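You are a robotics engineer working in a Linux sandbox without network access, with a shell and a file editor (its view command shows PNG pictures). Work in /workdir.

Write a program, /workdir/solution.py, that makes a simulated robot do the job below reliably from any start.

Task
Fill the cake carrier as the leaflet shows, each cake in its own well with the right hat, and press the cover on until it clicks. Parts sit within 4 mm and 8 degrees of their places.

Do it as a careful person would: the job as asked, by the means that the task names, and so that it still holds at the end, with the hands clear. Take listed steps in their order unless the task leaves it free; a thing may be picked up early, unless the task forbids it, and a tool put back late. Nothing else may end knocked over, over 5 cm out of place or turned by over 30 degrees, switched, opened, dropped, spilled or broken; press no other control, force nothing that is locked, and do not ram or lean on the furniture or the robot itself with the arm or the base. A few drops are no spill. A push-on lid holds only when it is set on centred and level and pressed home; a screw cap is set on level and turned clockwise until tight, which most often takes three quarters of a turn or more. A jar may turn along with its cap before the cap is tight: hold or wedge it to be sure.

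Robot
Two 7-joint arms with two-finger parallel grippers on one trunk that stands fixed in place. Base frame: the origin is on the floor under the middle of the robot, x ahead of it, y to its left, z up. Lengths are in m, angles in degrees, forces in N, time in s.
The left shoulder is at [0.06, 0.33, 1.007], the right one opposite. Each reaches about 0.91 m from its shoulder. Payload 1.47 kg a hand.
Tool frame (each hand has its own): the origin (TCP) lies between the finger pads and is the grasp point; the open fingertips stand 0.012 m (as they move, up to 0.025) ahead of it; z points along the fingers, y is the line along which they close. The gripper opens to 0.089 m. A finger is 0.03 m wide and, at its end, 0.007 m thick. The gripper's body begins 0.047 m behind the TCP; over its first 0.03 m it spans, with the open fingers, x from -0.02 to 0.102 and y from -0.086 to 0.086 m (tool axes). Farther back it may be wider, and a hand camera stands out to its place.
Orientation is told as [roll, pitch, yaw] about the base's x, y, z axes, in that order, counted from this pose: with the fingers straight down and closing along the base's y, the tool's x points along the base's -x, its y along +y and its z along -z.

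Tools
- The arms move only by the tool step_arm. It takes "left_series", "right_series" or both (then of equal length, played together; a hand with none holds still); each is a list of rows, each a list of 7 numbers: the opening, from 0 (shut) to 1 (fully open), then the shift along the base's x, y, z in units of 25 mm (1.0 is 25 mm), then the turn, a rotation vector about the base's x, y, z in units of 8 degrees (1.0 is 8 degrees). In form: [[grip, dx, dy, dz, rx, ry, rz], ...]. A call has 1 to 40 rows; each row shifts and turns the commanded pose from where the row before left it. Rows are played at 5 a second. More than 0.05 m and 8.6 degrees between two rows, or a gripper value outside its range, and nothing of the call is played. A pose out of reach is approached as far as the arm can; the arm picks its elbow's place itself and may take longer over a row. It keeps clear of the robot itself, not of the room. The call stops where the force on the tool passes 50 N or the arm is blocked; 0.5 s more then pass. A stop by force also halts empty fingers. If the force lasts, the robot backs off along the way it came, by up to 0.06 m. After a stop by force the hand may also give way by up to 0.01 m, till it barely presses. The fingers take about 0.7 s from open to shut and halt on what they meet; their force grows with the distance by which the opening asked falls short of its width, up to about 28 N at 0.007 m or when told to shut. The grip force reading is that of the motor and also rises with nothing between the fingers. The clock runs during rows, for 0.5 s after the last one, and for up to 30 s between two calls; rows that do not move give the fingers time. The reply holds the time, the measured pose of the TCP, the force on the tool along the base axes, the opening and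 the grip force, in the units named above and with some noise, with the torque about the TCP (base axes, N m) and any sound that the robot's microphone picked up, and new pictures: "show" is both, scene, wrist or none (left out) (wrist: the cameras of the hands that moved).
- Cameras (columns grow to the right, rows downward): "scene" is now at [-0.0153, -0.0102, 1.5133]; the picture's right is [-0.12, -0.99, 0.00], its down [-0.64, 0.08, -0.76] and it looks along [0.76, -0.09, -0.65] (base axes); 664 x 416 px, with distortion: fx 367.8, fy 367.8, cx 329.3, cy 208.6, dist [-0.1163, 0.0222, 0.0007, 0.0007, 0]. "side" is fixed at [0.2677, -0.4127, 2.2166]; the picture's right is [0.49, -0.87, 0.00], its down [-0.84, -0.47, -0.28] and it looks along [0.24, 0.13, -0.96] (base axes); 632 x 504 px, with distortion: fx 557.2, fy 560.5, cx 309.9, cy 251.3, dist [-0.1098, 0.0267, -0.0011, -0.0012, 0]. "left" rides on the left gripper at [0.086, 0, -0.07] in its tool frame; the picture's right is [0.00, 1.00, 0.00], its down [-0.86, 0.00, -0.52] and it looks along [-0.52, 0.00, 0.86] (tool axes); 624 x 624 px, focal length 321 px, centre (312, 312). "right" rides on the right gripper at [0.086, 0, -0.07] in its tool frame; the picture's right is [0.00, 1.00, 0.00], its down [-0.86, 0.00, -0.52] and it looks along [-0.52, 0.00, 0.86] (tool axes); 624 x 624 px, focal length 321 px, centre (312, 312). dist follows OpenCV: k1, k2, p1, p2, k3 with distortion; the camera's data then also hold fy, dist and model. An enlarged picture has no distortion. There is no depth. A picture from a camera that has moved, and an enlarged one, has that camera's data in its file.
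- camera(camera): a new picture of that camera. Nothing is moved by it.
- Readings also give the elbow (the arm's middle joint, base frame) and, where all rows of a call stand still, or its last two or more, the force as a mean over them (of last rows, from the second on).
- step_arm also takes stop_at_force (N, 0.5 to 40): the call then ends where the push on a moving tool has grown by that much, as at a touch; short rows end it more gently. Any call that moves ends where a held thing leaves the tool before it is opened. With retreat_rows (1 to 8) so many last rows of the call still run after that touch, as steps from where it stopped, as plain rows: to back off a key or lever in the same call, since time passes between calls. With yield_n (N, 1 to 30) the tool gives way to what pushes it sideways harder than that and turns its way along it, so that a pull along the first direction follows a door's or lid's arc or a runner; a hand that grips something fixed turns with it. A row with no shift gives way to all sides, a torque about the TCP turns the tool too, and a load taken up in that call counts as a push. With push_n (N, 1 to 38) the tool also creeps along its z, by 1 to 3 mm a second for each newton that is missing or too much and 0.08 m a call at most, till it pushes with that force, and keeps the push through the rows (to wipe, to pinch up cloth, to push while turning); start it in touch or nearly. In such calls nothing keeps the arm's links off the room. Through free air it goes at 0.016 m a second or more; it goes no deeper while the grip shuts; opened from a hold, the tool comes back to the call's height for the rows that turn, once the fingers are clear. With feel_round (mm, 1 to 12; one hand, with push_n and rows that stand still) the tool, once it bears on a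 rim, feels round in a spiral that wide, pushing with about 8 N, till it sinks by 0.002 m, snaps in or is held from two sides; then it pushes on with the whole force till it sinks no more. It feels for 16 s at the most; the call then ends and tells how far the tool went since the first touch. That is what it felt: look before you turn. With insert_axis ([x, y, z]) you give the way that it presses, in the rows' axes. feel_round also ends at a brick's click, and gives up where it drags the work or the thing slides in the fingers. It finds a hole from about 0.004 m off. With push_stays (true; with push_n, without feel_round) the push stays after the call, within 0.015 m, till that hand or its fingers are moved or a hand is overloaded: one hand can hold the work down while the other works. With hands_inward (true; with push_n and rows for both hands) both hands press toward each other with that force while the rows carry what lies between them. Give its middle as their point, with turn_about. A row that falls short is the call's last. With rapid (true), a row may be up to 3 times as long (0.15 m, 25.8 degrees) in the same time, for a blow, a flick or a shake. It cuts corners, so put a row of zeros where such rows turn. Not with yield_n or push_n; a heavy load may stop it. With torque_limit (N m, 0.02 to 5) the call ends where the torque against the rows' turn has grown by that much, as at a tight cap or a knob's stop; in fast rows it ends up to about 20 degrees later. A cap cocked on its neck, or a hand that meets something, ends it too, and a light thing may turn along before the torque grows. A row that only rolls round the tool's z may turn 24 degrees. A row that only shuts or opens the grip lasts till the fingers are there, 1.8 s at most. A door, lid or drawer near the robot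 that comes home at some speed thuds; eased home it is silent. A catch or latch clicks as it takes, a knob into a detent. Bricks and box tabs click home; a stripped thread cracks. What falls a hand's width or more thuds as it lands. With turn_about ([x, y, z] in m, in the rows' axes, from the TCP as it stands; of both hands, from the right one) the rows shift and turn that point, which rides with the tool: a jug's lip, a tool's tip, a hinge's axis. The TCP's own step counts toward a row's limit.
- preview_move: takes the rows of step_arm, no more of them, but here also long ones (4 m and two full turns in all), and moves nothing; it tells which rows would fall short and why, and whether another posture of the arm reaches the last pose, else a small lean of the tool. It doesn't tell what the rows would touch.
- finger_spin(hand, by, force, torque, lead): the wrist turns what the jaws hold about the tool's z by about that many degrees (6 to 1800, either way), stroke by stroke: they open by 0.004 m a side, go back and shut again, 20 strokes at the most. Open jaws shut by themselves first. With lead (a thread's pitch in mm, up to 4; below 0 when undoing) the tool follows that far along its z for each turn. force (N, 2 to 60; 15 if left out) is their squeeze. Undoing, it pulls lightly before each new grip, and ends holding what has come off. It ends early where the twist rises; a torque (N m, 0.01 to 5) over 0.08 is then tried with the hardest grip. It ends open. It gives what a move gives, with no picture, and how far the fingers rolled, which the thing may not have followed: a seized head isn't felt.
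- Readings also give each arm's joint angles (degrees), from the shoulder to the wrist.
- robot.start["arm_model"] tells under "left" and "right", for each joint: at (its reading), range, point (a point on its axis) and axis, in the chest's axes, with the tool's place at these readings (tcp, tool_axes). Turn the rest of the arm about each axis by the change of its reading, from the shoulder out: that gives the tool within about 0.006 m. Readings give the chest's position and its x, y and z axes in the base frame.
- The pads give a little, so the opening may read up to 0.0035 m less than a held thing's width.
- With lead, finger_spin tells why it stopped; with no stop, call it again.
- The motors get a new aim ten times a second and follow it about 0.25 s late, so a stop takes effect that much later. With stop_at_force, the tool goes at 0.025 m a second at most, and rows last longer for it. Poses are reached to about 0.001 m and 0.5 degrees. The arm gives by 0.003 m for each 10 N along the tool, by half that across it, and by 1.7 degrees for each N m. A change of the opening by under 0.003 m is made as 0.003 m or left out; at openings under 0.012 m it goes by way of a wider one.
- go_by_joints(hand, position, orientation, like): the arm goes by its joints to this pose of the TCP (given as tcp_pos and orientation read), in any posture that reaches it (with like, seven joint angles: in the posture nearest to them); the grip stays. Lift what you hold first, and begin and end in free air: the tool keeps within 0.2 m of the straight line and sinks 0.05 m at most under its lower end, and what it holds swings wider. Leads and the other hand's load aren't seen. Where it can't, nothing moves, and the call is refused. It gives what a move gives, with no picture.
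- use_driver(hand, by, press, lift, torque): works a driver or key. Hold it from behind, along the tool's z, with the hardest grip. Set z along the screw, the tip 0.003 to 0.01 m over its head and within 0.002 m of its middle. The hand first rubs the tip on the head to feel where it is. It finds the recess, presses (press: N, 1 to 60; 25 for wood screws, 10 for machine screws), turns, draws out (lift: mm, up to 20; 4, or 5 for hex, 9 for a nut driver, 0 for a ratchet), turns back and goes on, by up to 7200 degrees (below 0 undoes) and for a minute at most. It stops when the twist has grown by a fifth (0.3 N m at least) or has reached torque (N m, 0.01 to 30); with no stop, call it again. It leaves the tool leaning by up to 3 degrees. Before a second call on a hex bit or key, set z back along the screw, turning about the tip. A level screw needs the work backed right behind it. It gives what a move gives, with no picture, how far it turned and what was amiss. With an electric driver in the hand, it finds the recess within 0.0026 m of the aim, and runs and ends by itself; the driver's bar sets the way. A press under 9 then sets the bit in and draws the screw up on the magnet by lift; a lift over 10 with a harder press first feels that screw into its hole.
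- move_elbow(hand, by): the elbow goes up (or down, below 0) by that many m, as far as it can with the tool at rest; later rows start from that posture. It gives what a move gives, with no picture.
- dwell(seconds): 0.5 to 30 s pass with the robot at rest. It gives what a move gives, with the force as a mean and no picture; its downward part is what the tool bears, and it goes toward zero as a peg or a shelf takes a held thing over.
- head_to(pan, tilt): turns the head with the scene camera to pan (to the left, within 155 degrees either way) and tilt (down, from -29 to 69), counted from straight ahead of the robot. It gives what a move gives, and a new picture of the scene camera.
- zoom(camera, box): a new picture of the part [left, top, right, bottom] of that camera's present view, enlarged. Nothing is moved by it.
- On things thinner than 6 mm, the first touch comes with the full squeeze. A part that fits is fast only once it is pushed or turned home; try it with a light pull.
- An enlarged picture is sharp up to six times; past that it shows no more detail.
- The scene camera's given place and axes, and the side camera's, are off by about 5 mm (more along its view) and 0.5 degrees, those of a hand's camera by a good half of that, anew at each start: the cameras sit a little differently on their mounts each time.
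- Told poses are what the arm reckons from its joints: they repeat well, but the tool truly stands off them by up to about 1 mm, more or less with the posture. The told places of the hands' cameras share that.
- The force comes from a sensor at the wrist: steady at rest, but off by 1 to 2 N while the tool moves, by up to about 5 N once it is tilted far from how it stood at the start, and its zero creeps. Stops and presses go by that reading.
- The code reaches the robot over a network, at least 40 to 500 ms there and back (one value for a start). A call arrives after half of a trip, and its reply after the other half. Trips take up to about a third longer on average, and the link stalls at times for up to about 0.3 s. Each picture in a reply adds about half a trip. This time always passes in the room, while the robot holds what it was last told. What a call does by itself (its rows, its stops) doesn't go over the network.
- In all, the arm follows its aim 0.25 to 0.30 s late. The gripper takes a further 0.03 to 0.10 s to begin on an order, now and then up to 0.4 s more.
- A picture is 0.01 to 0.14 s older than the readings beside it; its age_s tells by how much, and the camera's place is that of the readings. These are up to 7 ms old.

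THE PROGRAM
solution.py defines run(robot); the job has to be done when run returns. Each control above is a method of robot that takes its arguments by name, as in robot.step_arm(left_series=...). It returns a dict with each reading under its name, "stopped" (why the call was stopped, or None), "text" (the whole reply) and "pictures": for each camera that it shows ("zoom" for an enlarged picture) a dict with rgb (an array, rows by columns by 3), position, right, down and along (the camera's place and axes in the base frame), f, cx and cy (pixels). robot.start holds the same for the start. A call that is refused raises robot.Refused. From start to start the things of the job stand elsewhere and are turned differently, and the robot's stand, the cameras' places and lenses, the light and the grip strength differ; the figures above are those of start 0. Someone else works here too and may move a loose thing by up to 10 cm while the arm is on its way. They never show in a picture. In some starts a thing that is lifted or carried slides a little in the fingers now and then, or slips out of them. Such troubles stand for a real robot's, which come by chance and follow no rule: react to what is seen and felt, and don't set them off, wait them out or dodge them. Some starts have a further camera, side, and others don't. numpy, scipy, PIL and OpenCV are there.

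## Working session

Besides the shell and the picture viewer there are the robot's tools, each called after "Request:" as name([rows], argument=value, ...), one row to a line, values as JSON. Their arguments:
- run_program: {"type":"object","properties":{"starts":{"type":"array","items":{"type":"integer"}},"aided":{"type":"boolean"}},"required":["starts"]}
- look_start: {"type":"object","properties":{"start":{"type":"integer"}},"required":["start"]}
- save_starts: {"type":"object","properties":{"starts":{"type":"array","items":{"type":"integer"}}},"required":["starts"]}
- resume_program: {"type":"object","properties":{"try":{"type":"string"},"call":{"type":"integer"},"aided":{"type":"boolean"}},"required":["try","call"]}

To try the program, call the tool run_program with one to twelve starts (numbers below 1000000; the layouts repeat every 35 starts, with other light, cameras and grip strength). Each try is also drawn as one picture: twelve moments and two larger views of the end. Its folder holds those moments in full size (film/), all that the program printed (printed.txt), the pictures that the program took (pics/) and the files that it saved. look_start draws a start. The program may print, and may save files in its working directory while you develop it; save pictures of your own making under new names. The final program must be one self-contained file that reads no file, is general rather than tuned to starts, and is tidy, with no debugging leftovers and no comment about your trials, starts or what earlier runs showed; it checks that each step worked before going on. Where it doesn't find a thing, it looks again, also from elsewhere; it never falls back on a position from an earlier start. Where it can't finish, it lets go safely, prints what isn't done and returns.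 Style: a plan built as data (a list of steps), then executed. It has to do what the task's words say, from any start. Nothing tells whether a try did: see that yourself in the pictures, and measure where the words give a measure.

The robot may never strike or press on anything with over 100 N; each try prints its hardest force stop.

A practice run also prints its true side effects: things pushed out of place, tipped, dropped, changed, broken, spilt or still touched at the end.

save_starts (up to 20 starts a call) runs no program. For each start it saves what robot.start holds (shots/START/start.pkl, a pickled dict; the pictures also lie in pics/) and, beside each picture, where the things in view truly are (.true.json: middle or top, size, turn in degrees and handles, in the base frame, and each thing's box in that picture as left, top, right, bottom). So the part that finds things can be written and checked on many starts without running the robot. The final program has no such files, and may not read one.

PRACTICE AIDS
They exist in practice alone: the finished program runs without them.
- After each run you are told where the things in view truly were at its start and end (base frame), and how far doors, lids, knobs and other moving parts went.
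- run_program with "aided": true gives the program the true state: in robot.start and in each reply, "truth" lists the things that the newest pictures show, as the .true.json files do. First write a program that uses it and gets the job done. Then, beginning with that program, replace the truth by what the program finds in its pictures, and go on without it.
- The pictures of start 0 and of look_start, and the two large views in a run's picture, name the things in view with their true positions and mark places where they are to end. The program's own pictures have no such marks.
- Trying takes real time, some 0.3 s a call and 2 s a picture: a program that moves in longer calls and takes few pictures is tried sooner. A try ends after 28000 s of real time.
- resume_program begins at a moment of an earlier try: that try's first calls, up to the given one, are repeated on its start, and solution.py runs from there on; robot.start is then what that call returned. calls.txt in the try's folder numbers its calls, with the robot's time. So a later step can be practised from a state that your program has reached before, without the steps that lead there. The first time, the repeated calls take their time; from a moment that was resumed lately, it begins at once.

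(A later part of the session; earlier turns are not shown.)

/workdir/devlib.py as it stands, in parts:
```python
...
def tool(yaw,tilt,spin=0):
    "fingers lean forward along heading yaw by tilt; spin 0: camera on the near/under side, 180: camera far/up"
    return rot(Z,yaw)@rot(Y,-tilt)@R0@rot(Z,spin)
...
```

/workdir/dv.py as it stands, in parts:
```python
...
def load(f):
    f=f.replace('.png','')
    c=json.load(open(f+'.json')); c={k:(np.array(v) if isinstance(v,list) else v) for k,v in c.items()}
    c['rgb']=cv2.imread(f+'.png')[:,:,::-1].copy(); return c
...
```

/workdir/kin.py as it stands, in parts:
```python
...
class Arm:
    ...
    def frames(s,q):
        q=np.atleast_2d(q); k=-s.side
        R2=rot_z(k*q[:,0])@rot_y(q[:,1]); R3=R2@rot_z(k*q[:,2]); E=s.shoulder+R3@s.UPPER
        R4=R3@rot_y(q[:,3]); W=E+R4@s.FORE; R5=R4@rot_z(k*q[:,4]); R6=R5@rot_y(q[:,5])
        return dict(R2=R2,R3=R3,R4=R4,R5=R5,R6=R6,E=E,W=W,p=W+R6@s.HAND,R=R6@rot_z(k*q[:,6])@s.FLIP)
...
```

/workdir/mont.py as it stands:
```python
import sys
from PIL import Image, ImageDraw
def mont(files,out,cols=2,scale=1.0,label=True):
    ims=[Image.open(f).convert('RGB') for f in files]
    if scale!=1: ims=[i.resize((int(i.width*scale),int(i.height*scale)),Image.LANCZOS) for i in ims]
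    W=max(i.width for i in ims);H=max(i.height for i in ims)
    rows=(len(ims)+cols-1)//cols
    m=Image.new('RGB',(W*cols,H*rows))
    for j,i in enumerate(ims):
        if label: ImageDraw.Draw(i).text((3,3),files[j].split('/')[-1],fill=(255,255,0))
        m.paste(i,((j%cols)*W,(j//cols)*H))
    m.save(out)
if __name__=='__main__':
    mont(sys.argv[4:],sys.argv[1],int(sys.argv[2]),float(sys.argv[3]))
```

View /tmp/m.png

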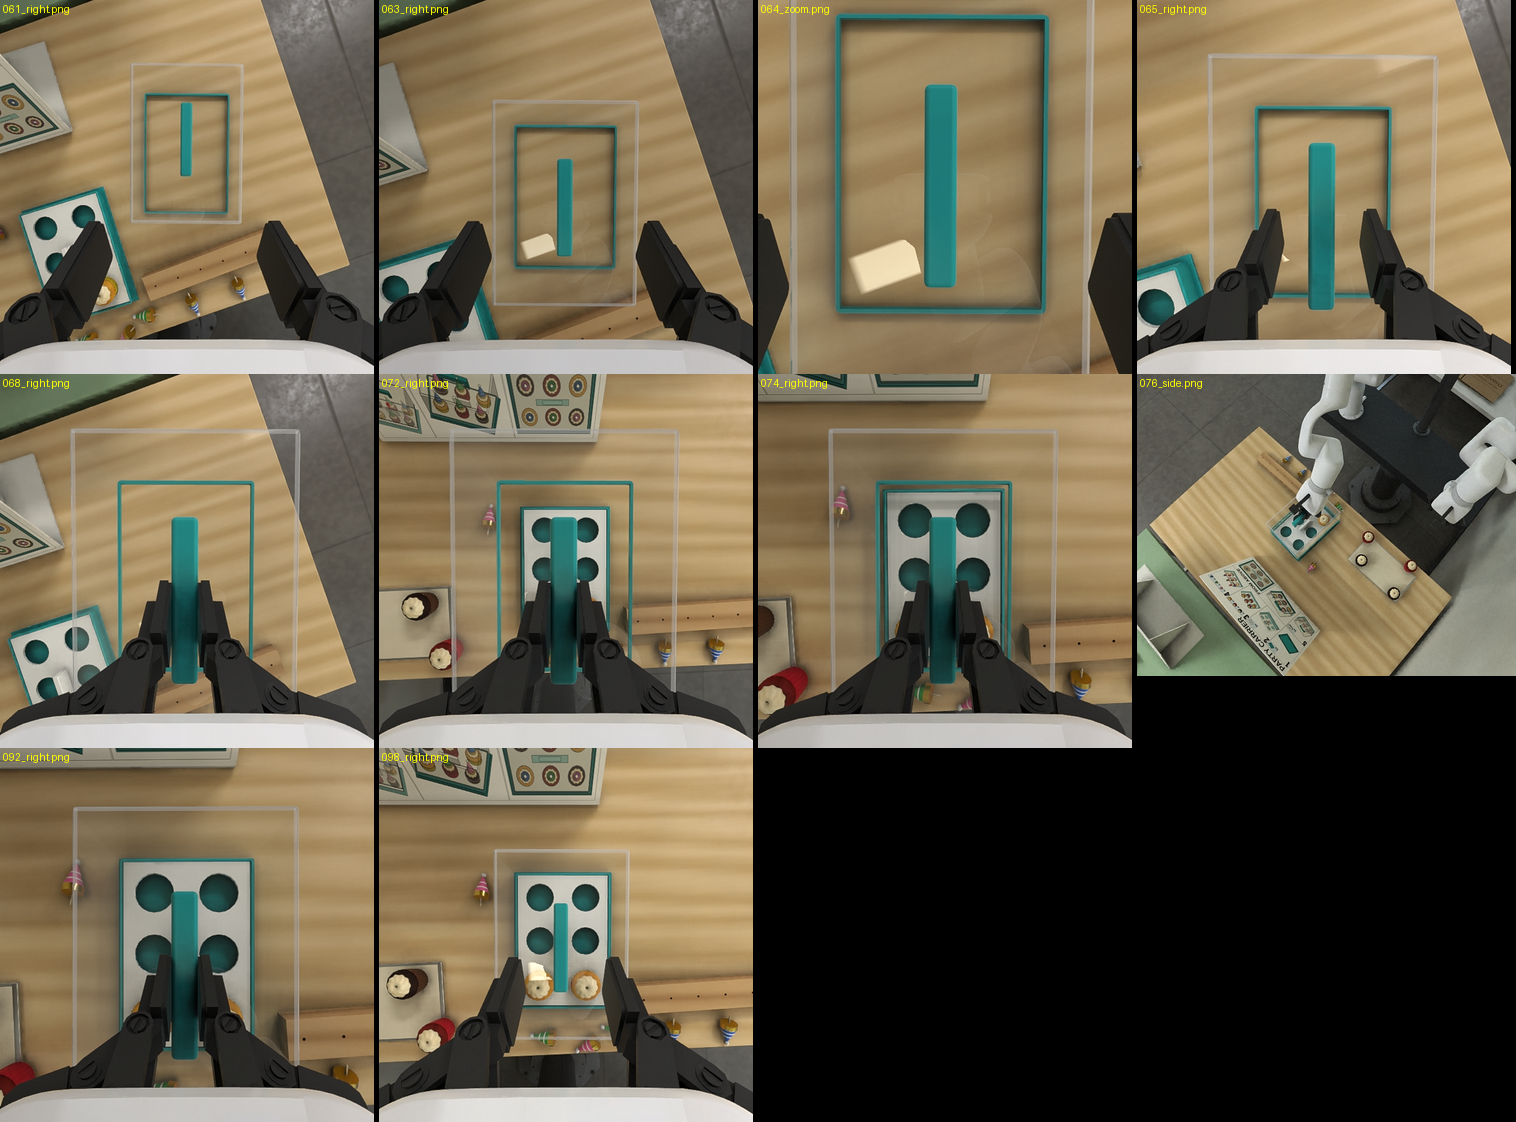

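```bash
cd /workdir
python3 mont.py /tmp/m.png 4 0.7 $(for i in $(seq 0 19); do echo shots/$i/pics/000_scene.png; done); python3 - <<'EOF'
import json,pickle
for s in range(0,20,3):
    d=pickle.load(open(f'/workdir/shots/{s}/start.pkl','rb'))
    print(s,[(k,v['rgb'].shape,v['f'],v['cx'],v['cy']) for k,v in d['pictures'].items()], d['left_joint angles'], d['right_joint angles'])
print(d['pictures']['scene'].keys(), d['arm_model']['left']['range'])
EOF
```

```text
0 [('scene', (416, 664, 3), 367.8, 329.3, 208.6), ('right', (624, 624, 3), 320.9, 312.0, 312.0), ('left', (624, 624, 3), 320.9, 312.0, 312.0), ('side', (504, 632, 3), 557.2, 309.9, 251.3)] [45.9, -15.1, -7.8, 116.3, -2.1, 78.7, -141.2] [81.0, -46.9, -57.9, 124.0, -38.5, 86.6, -143.7]
3 [('scene', (416, 664, 3), 334.0, 329.3, 208.6), ('right', (624, 624, 3), 320.9, 312.0, 312.0), ('left', (624, 624, 3), 320.9, 312.0, 312.0), ('side', (504, 632, 3), 355.9, 309.9, 251.3)] [43.6, -20.9, -8.4, 120.1, -3.0, 80.7, -143.7] [86.6, -38.2, -66.7, 124.1, -35.9, 76.2, -144.9]
6 [('scene', (416, 664, 3), 338.1, 329.3, 208.6), ('right', (624, 624, 3), 320.9, 312.0, 312.0), ('left', (624, 624, 3), 320.9, 312.0, 312.0), ('side', (504, 632, 3), 586.2, 309.9, 251.3)] [37.0, -12.9, 1.2, 114.7, 0.2, 78.2, -142.0] [88.8, -55.1, -67.7, 119.7, -49.4, 89.3, -144.7]
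9 [('scene', (416, 664, 3), 361.0, 329.3, 208.6), ('right', (624, 624, 3), 320.9, 312.0, 312.0), ('left', (624, 624, 3), 320.9, 312.0, 312.0), ('side', (504, 632, 3), 499.8, 309.9, 251.3)] [48.1, -11.5, -19.6, 112.6, -3.9, 78.3, -150.3] [-38.7, -15.2, -5.9, 113.6, -1.6, 81.6, 135.8]
12 [('scene', (416, 664, 3), 349.0, 329.3, 208.6), ('right', (624, 624, 3), 320.9, 312.0, 312.0), ('left', (624, 624, 3), 320.9, 312.0, 312.0), ('side', (504, 632, 3), 449.5, 309.9, 251.3)] [50.0, -20.5, -39.4, 129.9, -14.0, 66.9, -161.9] [17.8, 1.8, 9.4, 108.0, -0.3, 70.2, -152.6]
15 [('scene', (416, 664, 3), 370.9, 329.3, 208.6), ('right', (624, 624, 3), 320.9, 312.0, 312.0), ('left', (624, 624, 3), 320.9, 312.0, 312.0), ('side', (504, 632, 3), 486.0, 309.9, 251.3)] [-10.0, 13.8, 25.8, 98.5, -6.4, 69.1, -162.6] [89.7, -40.0, -58.0, 124.5, -33.4, 81.2, -135.3]
18 [('scene', (416, 664, 3), 311.6, 329.3, 208.6), ('right', (624, 624, 3), 320.9, 312.0, 312.0), ('left', (624, 624, 3), 320.9, 312.0, 312.0), ('side', (504, 632, 3), 492.9, 309.9, 251.3)] [-83.6, -30.6, 63.5, 110.8, 27.2, 84.6, 153.6] [27.6, -0.5, 5.6, 108.3, 0.0, 72.2, -146.7]
dict_keys(['position', 'right', 'down', 'along', 'f', 'cx', 'cy', 'fy', 'dist', 'model', 'age_s', 'rgb']) [[-175.0, 175.0], [-116.0, 118.0], [-175.0, 175.0], [-3.0, 181.0], [-175.0, 175.0], [-95.0, 178.0], [-175.0, 175.0]]
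```

View /tmp/m.png

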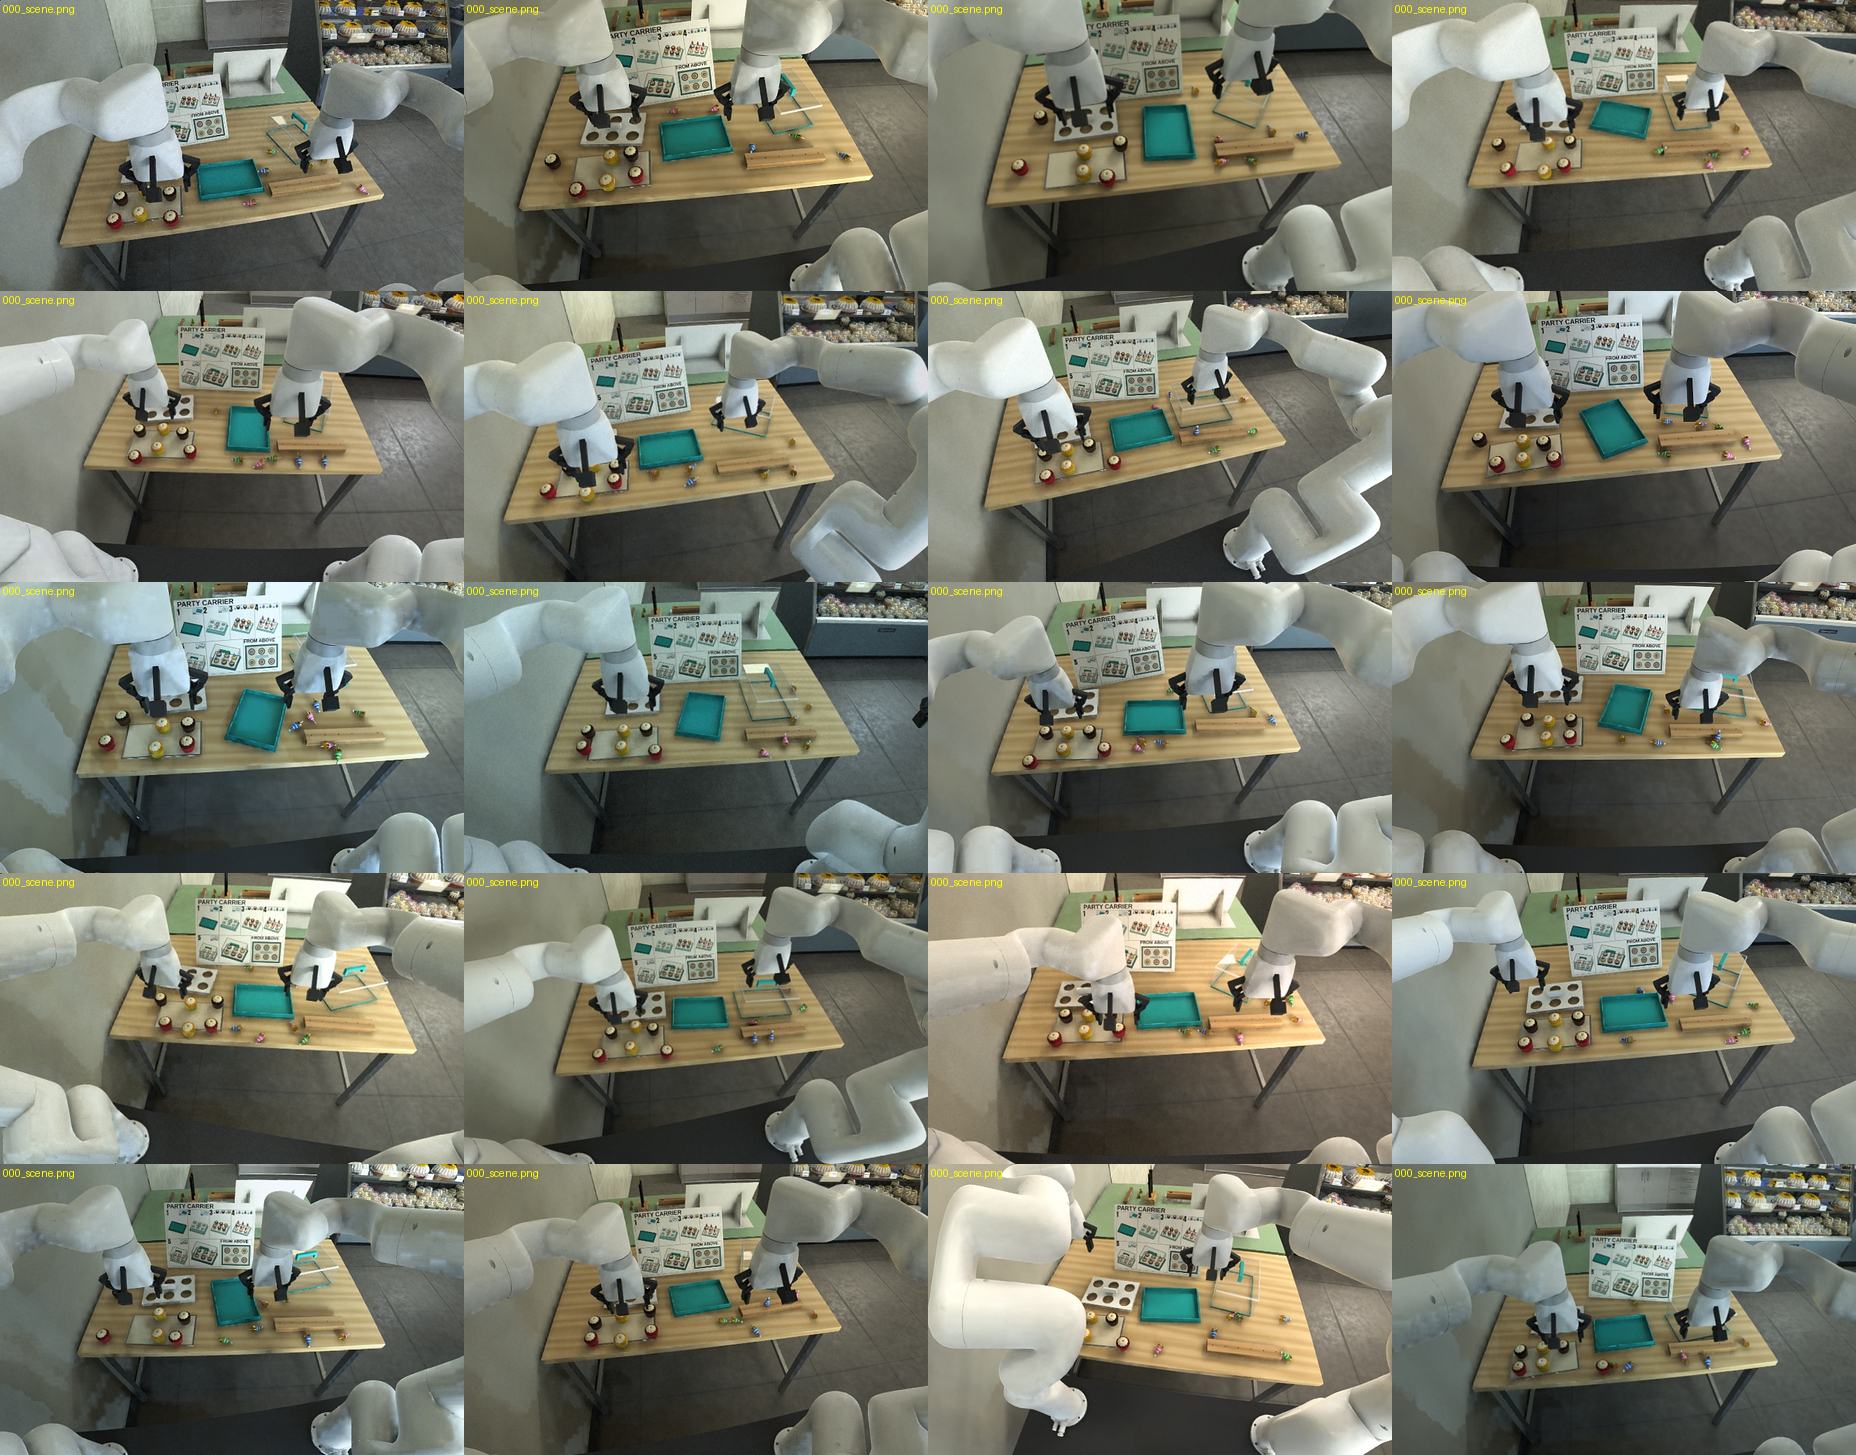

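```bash
cd /workdir && python3 mont.py /tmp/m.png 4 0.7 $(for i in 1 2 3 4 5 6 7 8 9 12 17 18; do echo shots/$i/pics/000_side.png; done)
```

```text
(no output)
```

View /tmp/m.png

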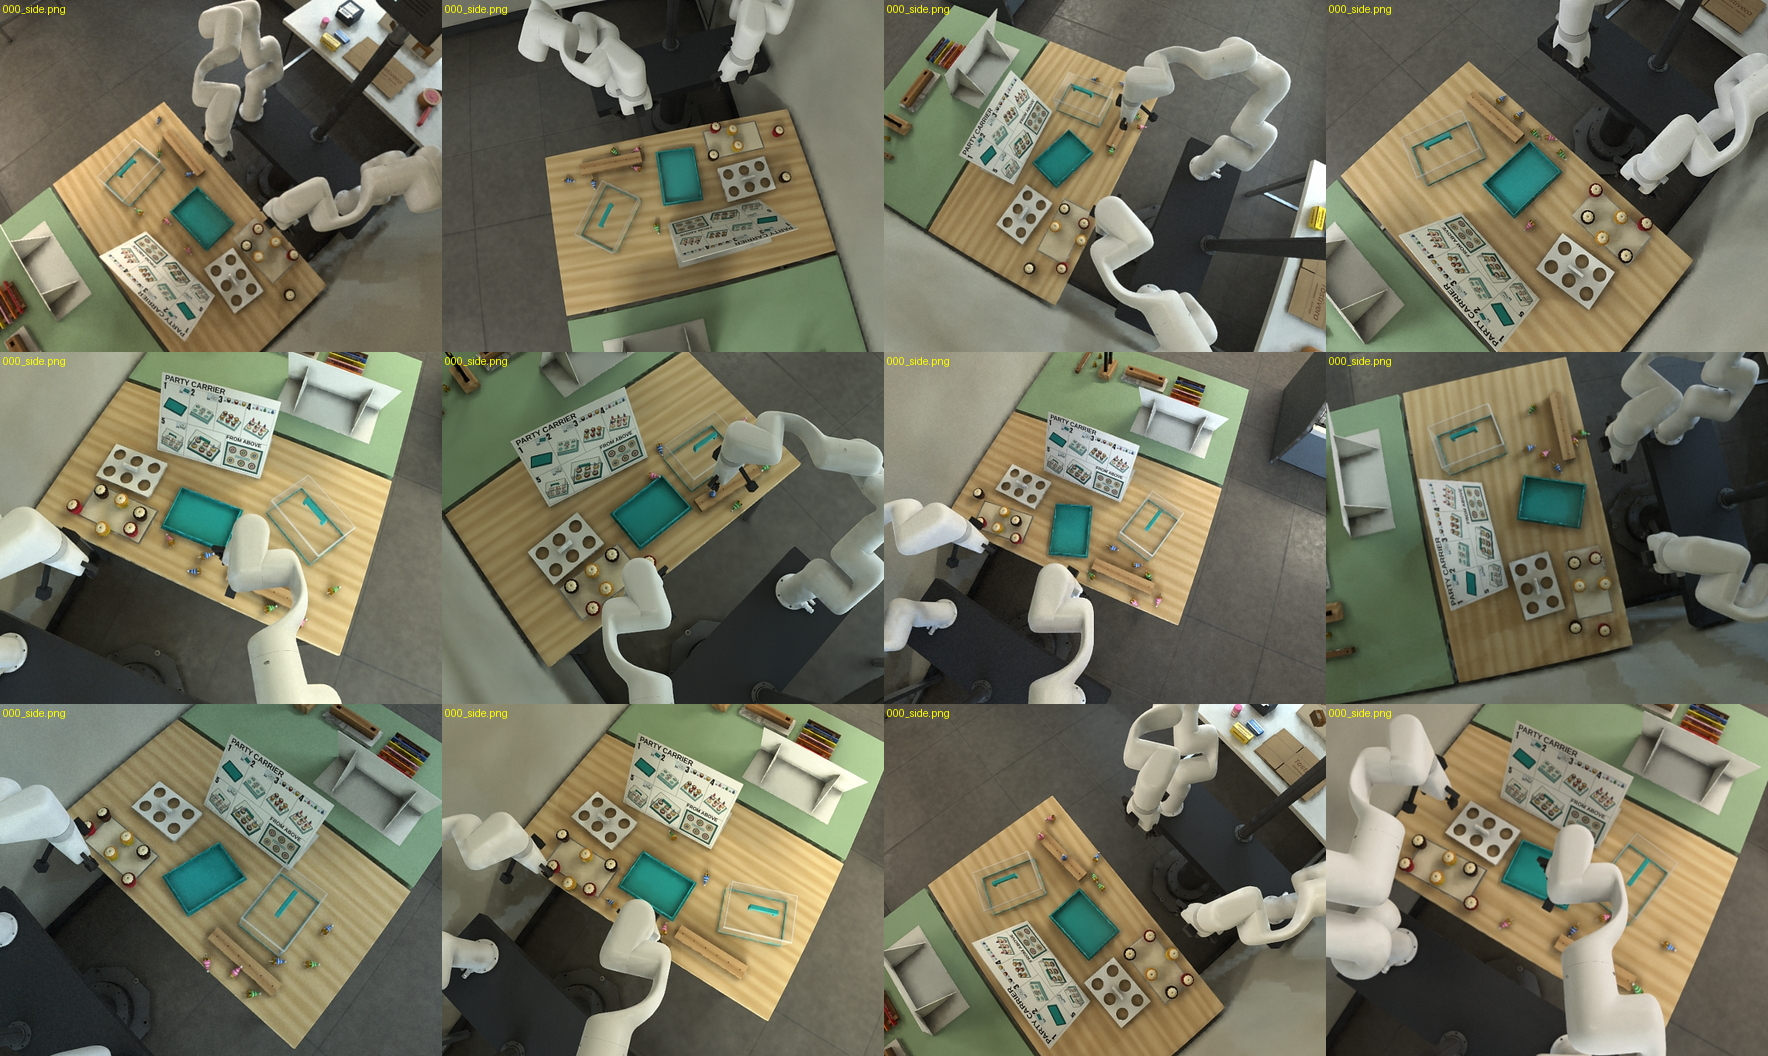

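```bash
cd /workdir && python3 - <<'EOF'
import pickle,numpy as np
from kin import *
np.set_printoptions(precision=3,suppress=True,linewidth=160)
d=pickle.load(open('shots/4/start.pkl','rb')); A=Arm(d,'right')
T=np.array([19.6,41.5,11.7,135.6,0.4,-72.8,-8.]); H=np.array([-2.1, -24.7, 13.8, 146.6, -0.5, 27.9, 12.4])
for f in (1,.8,.6):
    q=np.radians(H+np.linspace(0,f,11)[:,None]*(T-H)); p=A.frames(q)['p']; print(f,p[:,2],p[:,2].min()-min(p[0,2],p[-1,2]))
import cv2
ims=[]
for s in (0,2,5,9):
    im=cv2.imread(f'shots/{s}/pics/000_left.png')[330:624]
    ims.append(cv2.resize((255*(im/255.)**0.6).astype(np.uint8),None,fx=1.5,fy=1.5,interpolation=cv2.INTER_CUBIC))
cv2.imwrite('/tmp/m.png',np.vstack([np.hstack(ims[:2]),np.hstack(ims[2:])]))
EOF
```

```text
1 [1.    0.992 0.982 0.972 0.96  0.947 0.934 0.919 0.904 0.889 0.873] 0.0
0.8 [1.    0.994 0.986 0.978 0.97  0.96  0.95  0.939 0.928 0.916 0.904] 0.0
0.6 [1.    0.995 0.99  0.984 0.978 0.972 0.965 0.958 0.95  0.942 0.934] 0.0
```

View /tmp/m.png

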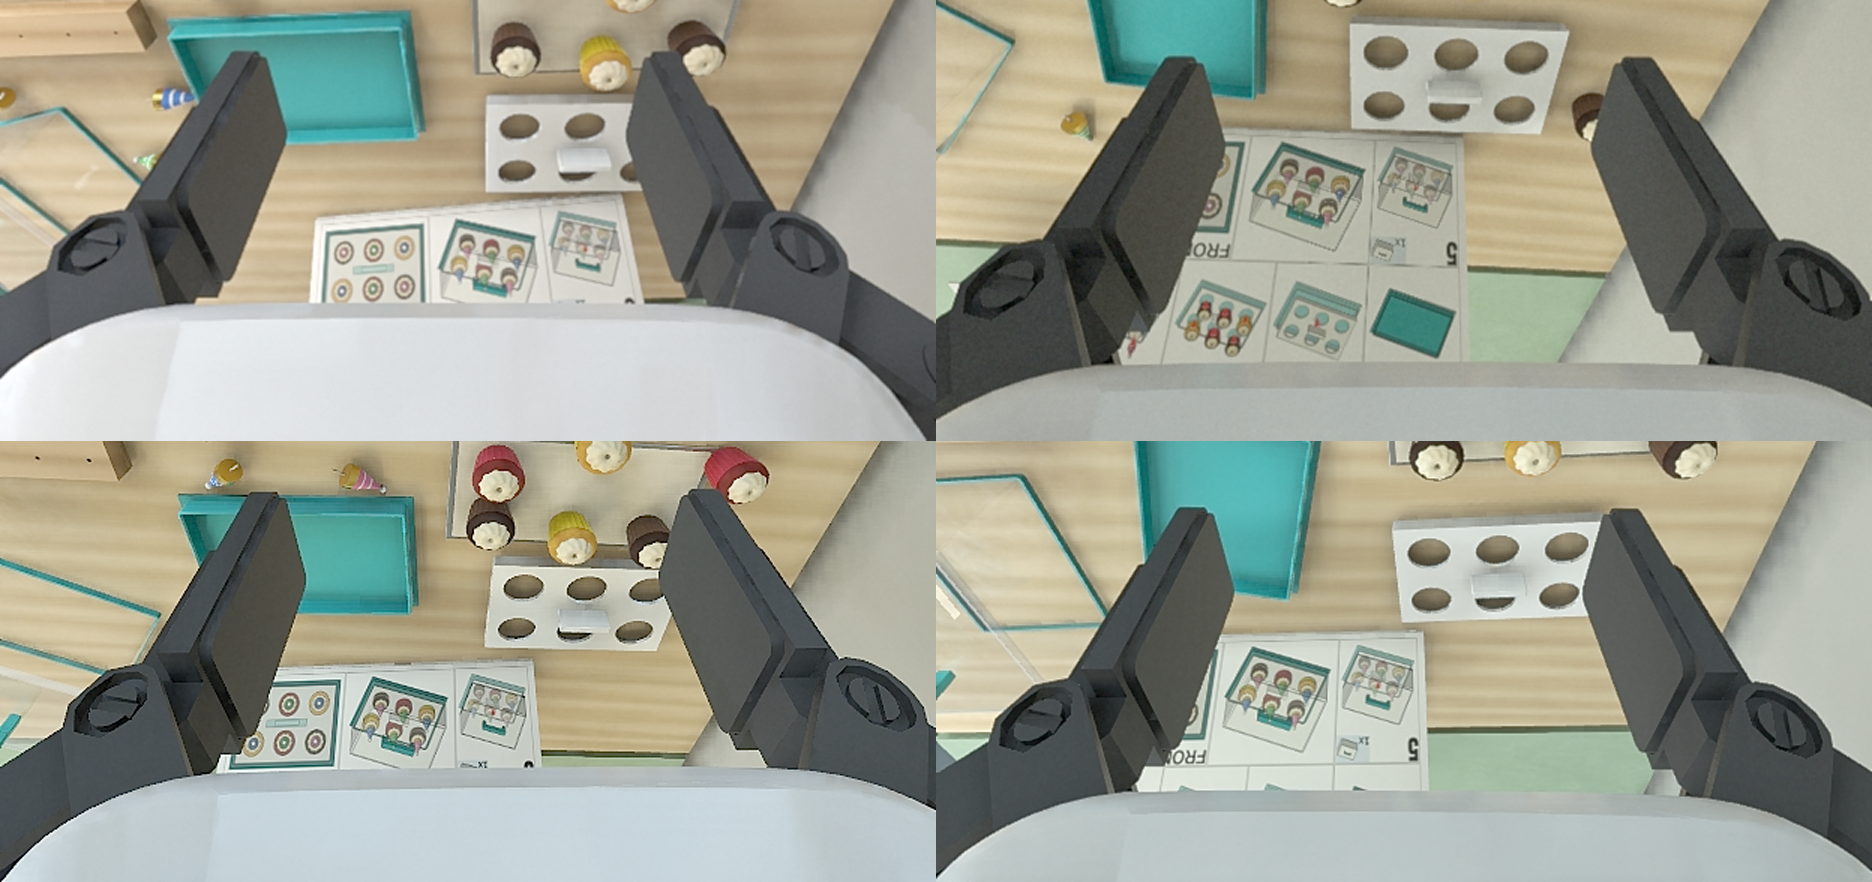

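```bash
mkdir -p /workdir/src && cd /workdir/src && cat > a_geom.py <<'EOF'
"""Fill a cake carrier as its leaflet shows and press the cover on.

Poses are 4 x 4 matrices in the base frame, lengths are in m and angles in degrees.
"""
import itertools
from dataclasses import dataclass, field

import cv2
import numpy as np
from scipy.spatial.transform import Rotation

# ---------------------------------------------------------------- geometry

X, Y, Z = np.eye(3)
TABLE_Z = 0.74
FINGERS_DOWN = np.diag([-1.0, 1.0, -1.0, 1.0])


def frame(axes=np.eye(3), origin=(0, 0, 0)):
    pose = np.eye(4)
    pose[:3, :3], pose[:3, 3] = axes, origin
    return pose


def shift(x=0.0, y=0.0, z=0.0):
    return frame(origin=(x, y, z))


def turn(axis, degrees):
    return frame(Rotation.from_rotvec(np.asarray(axis) * degrees, degrees=True).as_matrix())


def planar(x, y, yaw, z=TABLE_Z):
    return shift(x, y, z) @ turn(Z, yaw)


def apply(pose, points):
    """Points (n x 3) carried by one pose or by a stack of poses."""
    return np.asarray(points, float) @ np.swapaxes(pose[..., :3, :3], -1, -2) + pose[..., None, :3, 3]


def inverse(pose):
    return np.linalg.inv(pose)


def norm(v):
    return np.linalg.norm(v, axis=-1)


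def unit(v):
    return v / norm(v)[..., None]


def heading(v):
    return np.degrees(np.arctan2(v[1], v[0]))


def tilt(pose):
    return np.degrees(np.arccos(np.clip(pose[2, 2], -1, 1)))


def tool(yaw, lean):
    """The hand's turn with the fingers leaning towards yaw and its camera on the side of yaw."""
    return turn(Z, yaw) @ turn(Y, -lean) @ FINGERS_DOWN @ turn(Z, 180)


def grid(xs, ys, zs):
    return np.array(list(itertools.product(*map(np.atleast_1d, (xs, ys, zs)))), float)


def ring(radius, z, count=24):
    a = np.arange(count) * 2 * np.pi / count
    return np.stack([radius * np.cos(a), radius * np.sin(a), np.full(count, z)], 1)


def outline(a, b, z, step=0.03):
    """Points round a rectangle with the half sides a and b."""
    xs, ys = (np.linspace(-h, h, int(2 * h / step) + 2) for h in (a, b))
    return np.vstack([grid(xs, (-b, b), z), grid((-a, a), ys[1:-1], z)])

EOF
cat > b_view.py <<'EOF'

# ---------------------------------------------------------------- pictures

def ramp(value, low, high):
    return np.clip((value - low) / (high - low), 0, 1)


class View:
    """A picture with its camera."""

    def __init__(self, picture):
        self.rgb = np.asarray(picture["rgb"], np.float32)
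        self.pose = frame(np.array([picture[k] for k in ("right", "down", "along")]).T, picture["position"])
        self.focal = np.array([picture["f"], picture.get("fy", picture["f"])])
        self.centre = np.array([picture["cx"], picture["cy"]])
        self.dist = picture.get("dist")
        self.open = np.ones(self.rgb.shape[:2], np.float32)
        self.maps = {}

    def project(self, points):
        local = (points - self.pose[:3, 3]) @ self.pose[:3, :3]
        xy = local[..., :2] / np.maximum(local[..., 2:], 1e-4)
        if self.dist is not None:
            r2 = np.minimum((xy ** 2).sum(-1, keepdims=True), 2.0)
            xy = xy * (1 + self.dist[0] * r2 + self.dist[1] * r2 ** 2)
        return xy * self.focal + self.centre

    def colour(self, name):
        if name not in self.maps:
            r,g,b=cv2.split(self.rgb+8)
            self.maps[name] = ramp((r-b)/(r+b),0.06,0.18)*ramp(r/g,0.85,0.95)
        return self.maps[name]

    @staticmethod
    def sample(image, pixels):
        at = np.clip(pixels - 0.5, -10, 5000).astype(np.float32)
        return cv2.remap(image, at[..., 0], at[..., 1], cv2.INTER_LINEAR)


def sweep(views, probes, centre, half, cell, yaws):
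    """Slide a pattern of probes (colour, weight, points) over the table; gives the best score and yaw per cell."""
    reach = int(max(norm(points[:, :2]).max() for _, _, points in probes) / cell) + 2
    nx, ny = (2 * int(h / cell) + 1 for h in half)
    xs = centre[0] + (np.arange(nx + 2 * reach) - reach - nx // 2) * cell
    ys = centre[1] + (np.arange(ny + 2 * reach) - reach - ny // 2) * cell
    plane = np.stack([*np.meshgrid(xs, ys, indexing="ij"), np.zeros((len(xs), len(ys)))], -1)
    layers = {}
    for z in {z for _, _, points in probes for z in points[:, 2]}:
        pixels = [view.project(plane + Z * (TABLE_Z + z)) for view in views]
        seen = [View.sample(view.open, at) for view, at in zip(views, pixels)]
        for name in {name for name, _, points in probes if z in points[:, 2]}:
            total = sum(View.sample(view.colour(name), at) * s for view, at, s in zip(views, pixels, seen))
            layers[name, z] = total / np.maximum(sum(seen), 1)
    best, best_yaw = np.full((nx, ny), -9, np.float32), np.zeros((nx, ny))
    for yaw in yaws:
        score = np.zeros((nx, ny), np.float32)
        for name, weight, points in probes:
            cells = np.rint(apply(turn(Z, yaw), points)[:, :2] / cell).astype(int) + reach
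            part = np.zeros_like(score)
            for (i, j), z in zip(cells, points[:, 2]):
                part += layers[name, z][i:i + nx, j:j + ny]
            score += part * (weight / len(points))
        best_yaw[score > best] = yaw
        best = np.maximum(best, score)
    return best, best_yaw, plane[reach:-reach, reach:-reach, :2]
EOF
cd /workdir && cat > t_table.py <<'EOF'
import pickle,time,sys
exec(open('src/a_geom.py').read()+open('src/b_view.py').read())
def edge(m): return np.vstack([grid(m,np.linspace(-.58,.58,30),0),grid(np.linspace(.02,.45,15),(-.6+m,.6-m),0)])
P=[('wood',1,np.vstack([edge(.005),edge(.02)])),('wood',-1,np.vstack([edge(-.005),edge(-.02)]))]
ims=[];T={}
for s in range(20):
    d=pickle.load(open(f'shots/{s}/start.pkl','rb')); v=View(d['pictures']['scene']); t=time.time()
    b,y,xy=sweep([v],P,(0.4,-0.05),(0.25,0.3),0.004,np.arange(-15,15.1,0.5))
    i=np.unravel_index(b.argmax(),b.shape); pose=planar(*xy[i],y[i]); T[s]=pose
    wall=(inverse(pose)@[0.06,0.33,0,1])[1]
    print(s,b[i].round(2),xy[i].round(3),y[i],'shoulder to edge',round(0.6-wall,3),round(time.time()-t,2))
    im=d['pictures']['scene']['rgb'].copy(); cv2.polylines(im,[v.project(apply(pose,[[0,-.6,0],[0,.6,0],[.75,.6,0],[.75,-.6,0]])).astype(np.int32)],True,(255,0,0),1); ims.append(cv2.resize(im,None,fx=.6,fy=.6,interpolation=cv2.INTER_AREA))
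cv2.imwrite('/tmp/m.png',np.vstack([np.hstack(ims[i:i+4]) for i in range(0,20,4)])[:,:,::-1])
pickle.dump(T,open('tables.pkl','wb'))
EOF
python3 t_table.py
```

```text
0 0.72 [ 0.468 -0.086] 3.5 shoulder to edge 0.16 0.23
1 0.75 [ 0.36  -0.086] -1.5 shoulder to edge 0.192 0.21
2 0.89 [ 0.352 -0.158] -5.5 shoulder to edge 0.142 0.21
3 0.72 [ 0.4   -0.054] -1.5 shoulder to edge 0.225 0.21
4 0.85 [0.432 0.002] -0.5 shoulder to edge 0.275 0.21
5 0.73 [ 0.472 -0.082] -3.5 shoulder to edge 0.214 0.2
6 0.8 [ 0.392 -0.142] -5.0 shoulder to edge 0.159 0.21
7 0.78 [0.468 0.014] 7.0 shoulder to edge 0.237 0.2
8 0.65 [ 0.408 -0.142] -1.5 shoulder to edge 0.137 0.2
9 0.54 [ 0.468 -0.07 ] 2.0 shoulder to edge 0.186 0.21
10 0.78 [ 0.388 -0.01 ] -0.5 shoulder to edge 0.263 0.2
11 0.77 [ 0.468 -0.026] 1.0 shoulder to edge 0.237 0.2
12 0.7 [ 0.464 -0.014] 6.5 shoulder to edge 0.212 0.2
13 0.73 [ 0.348 -0.146] -5.0 shoulder to edge 0.151 0.2
14 0.4 [ 0.492 -0.042] 3.0 shoulder to edge 0.206 0.2
15 0.79 [ 0.448 -0.146] -2.0 shoulder to edge 0.138 0.2
16 0.63 [ 0.376 -0.082] -5.0 shoulder to edge 0.217 0.2
17 0.74 [ 0.452 -0.13 ] -3.5 shoulder to edge 0.165 0.2
18 0.47 [0.236 0.034] 0.5 shoulder to edge 0.302 0.21
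19 0.7 [ 0.448 -0.098] -0.5 shoulder to edge 0.175 0.2
```

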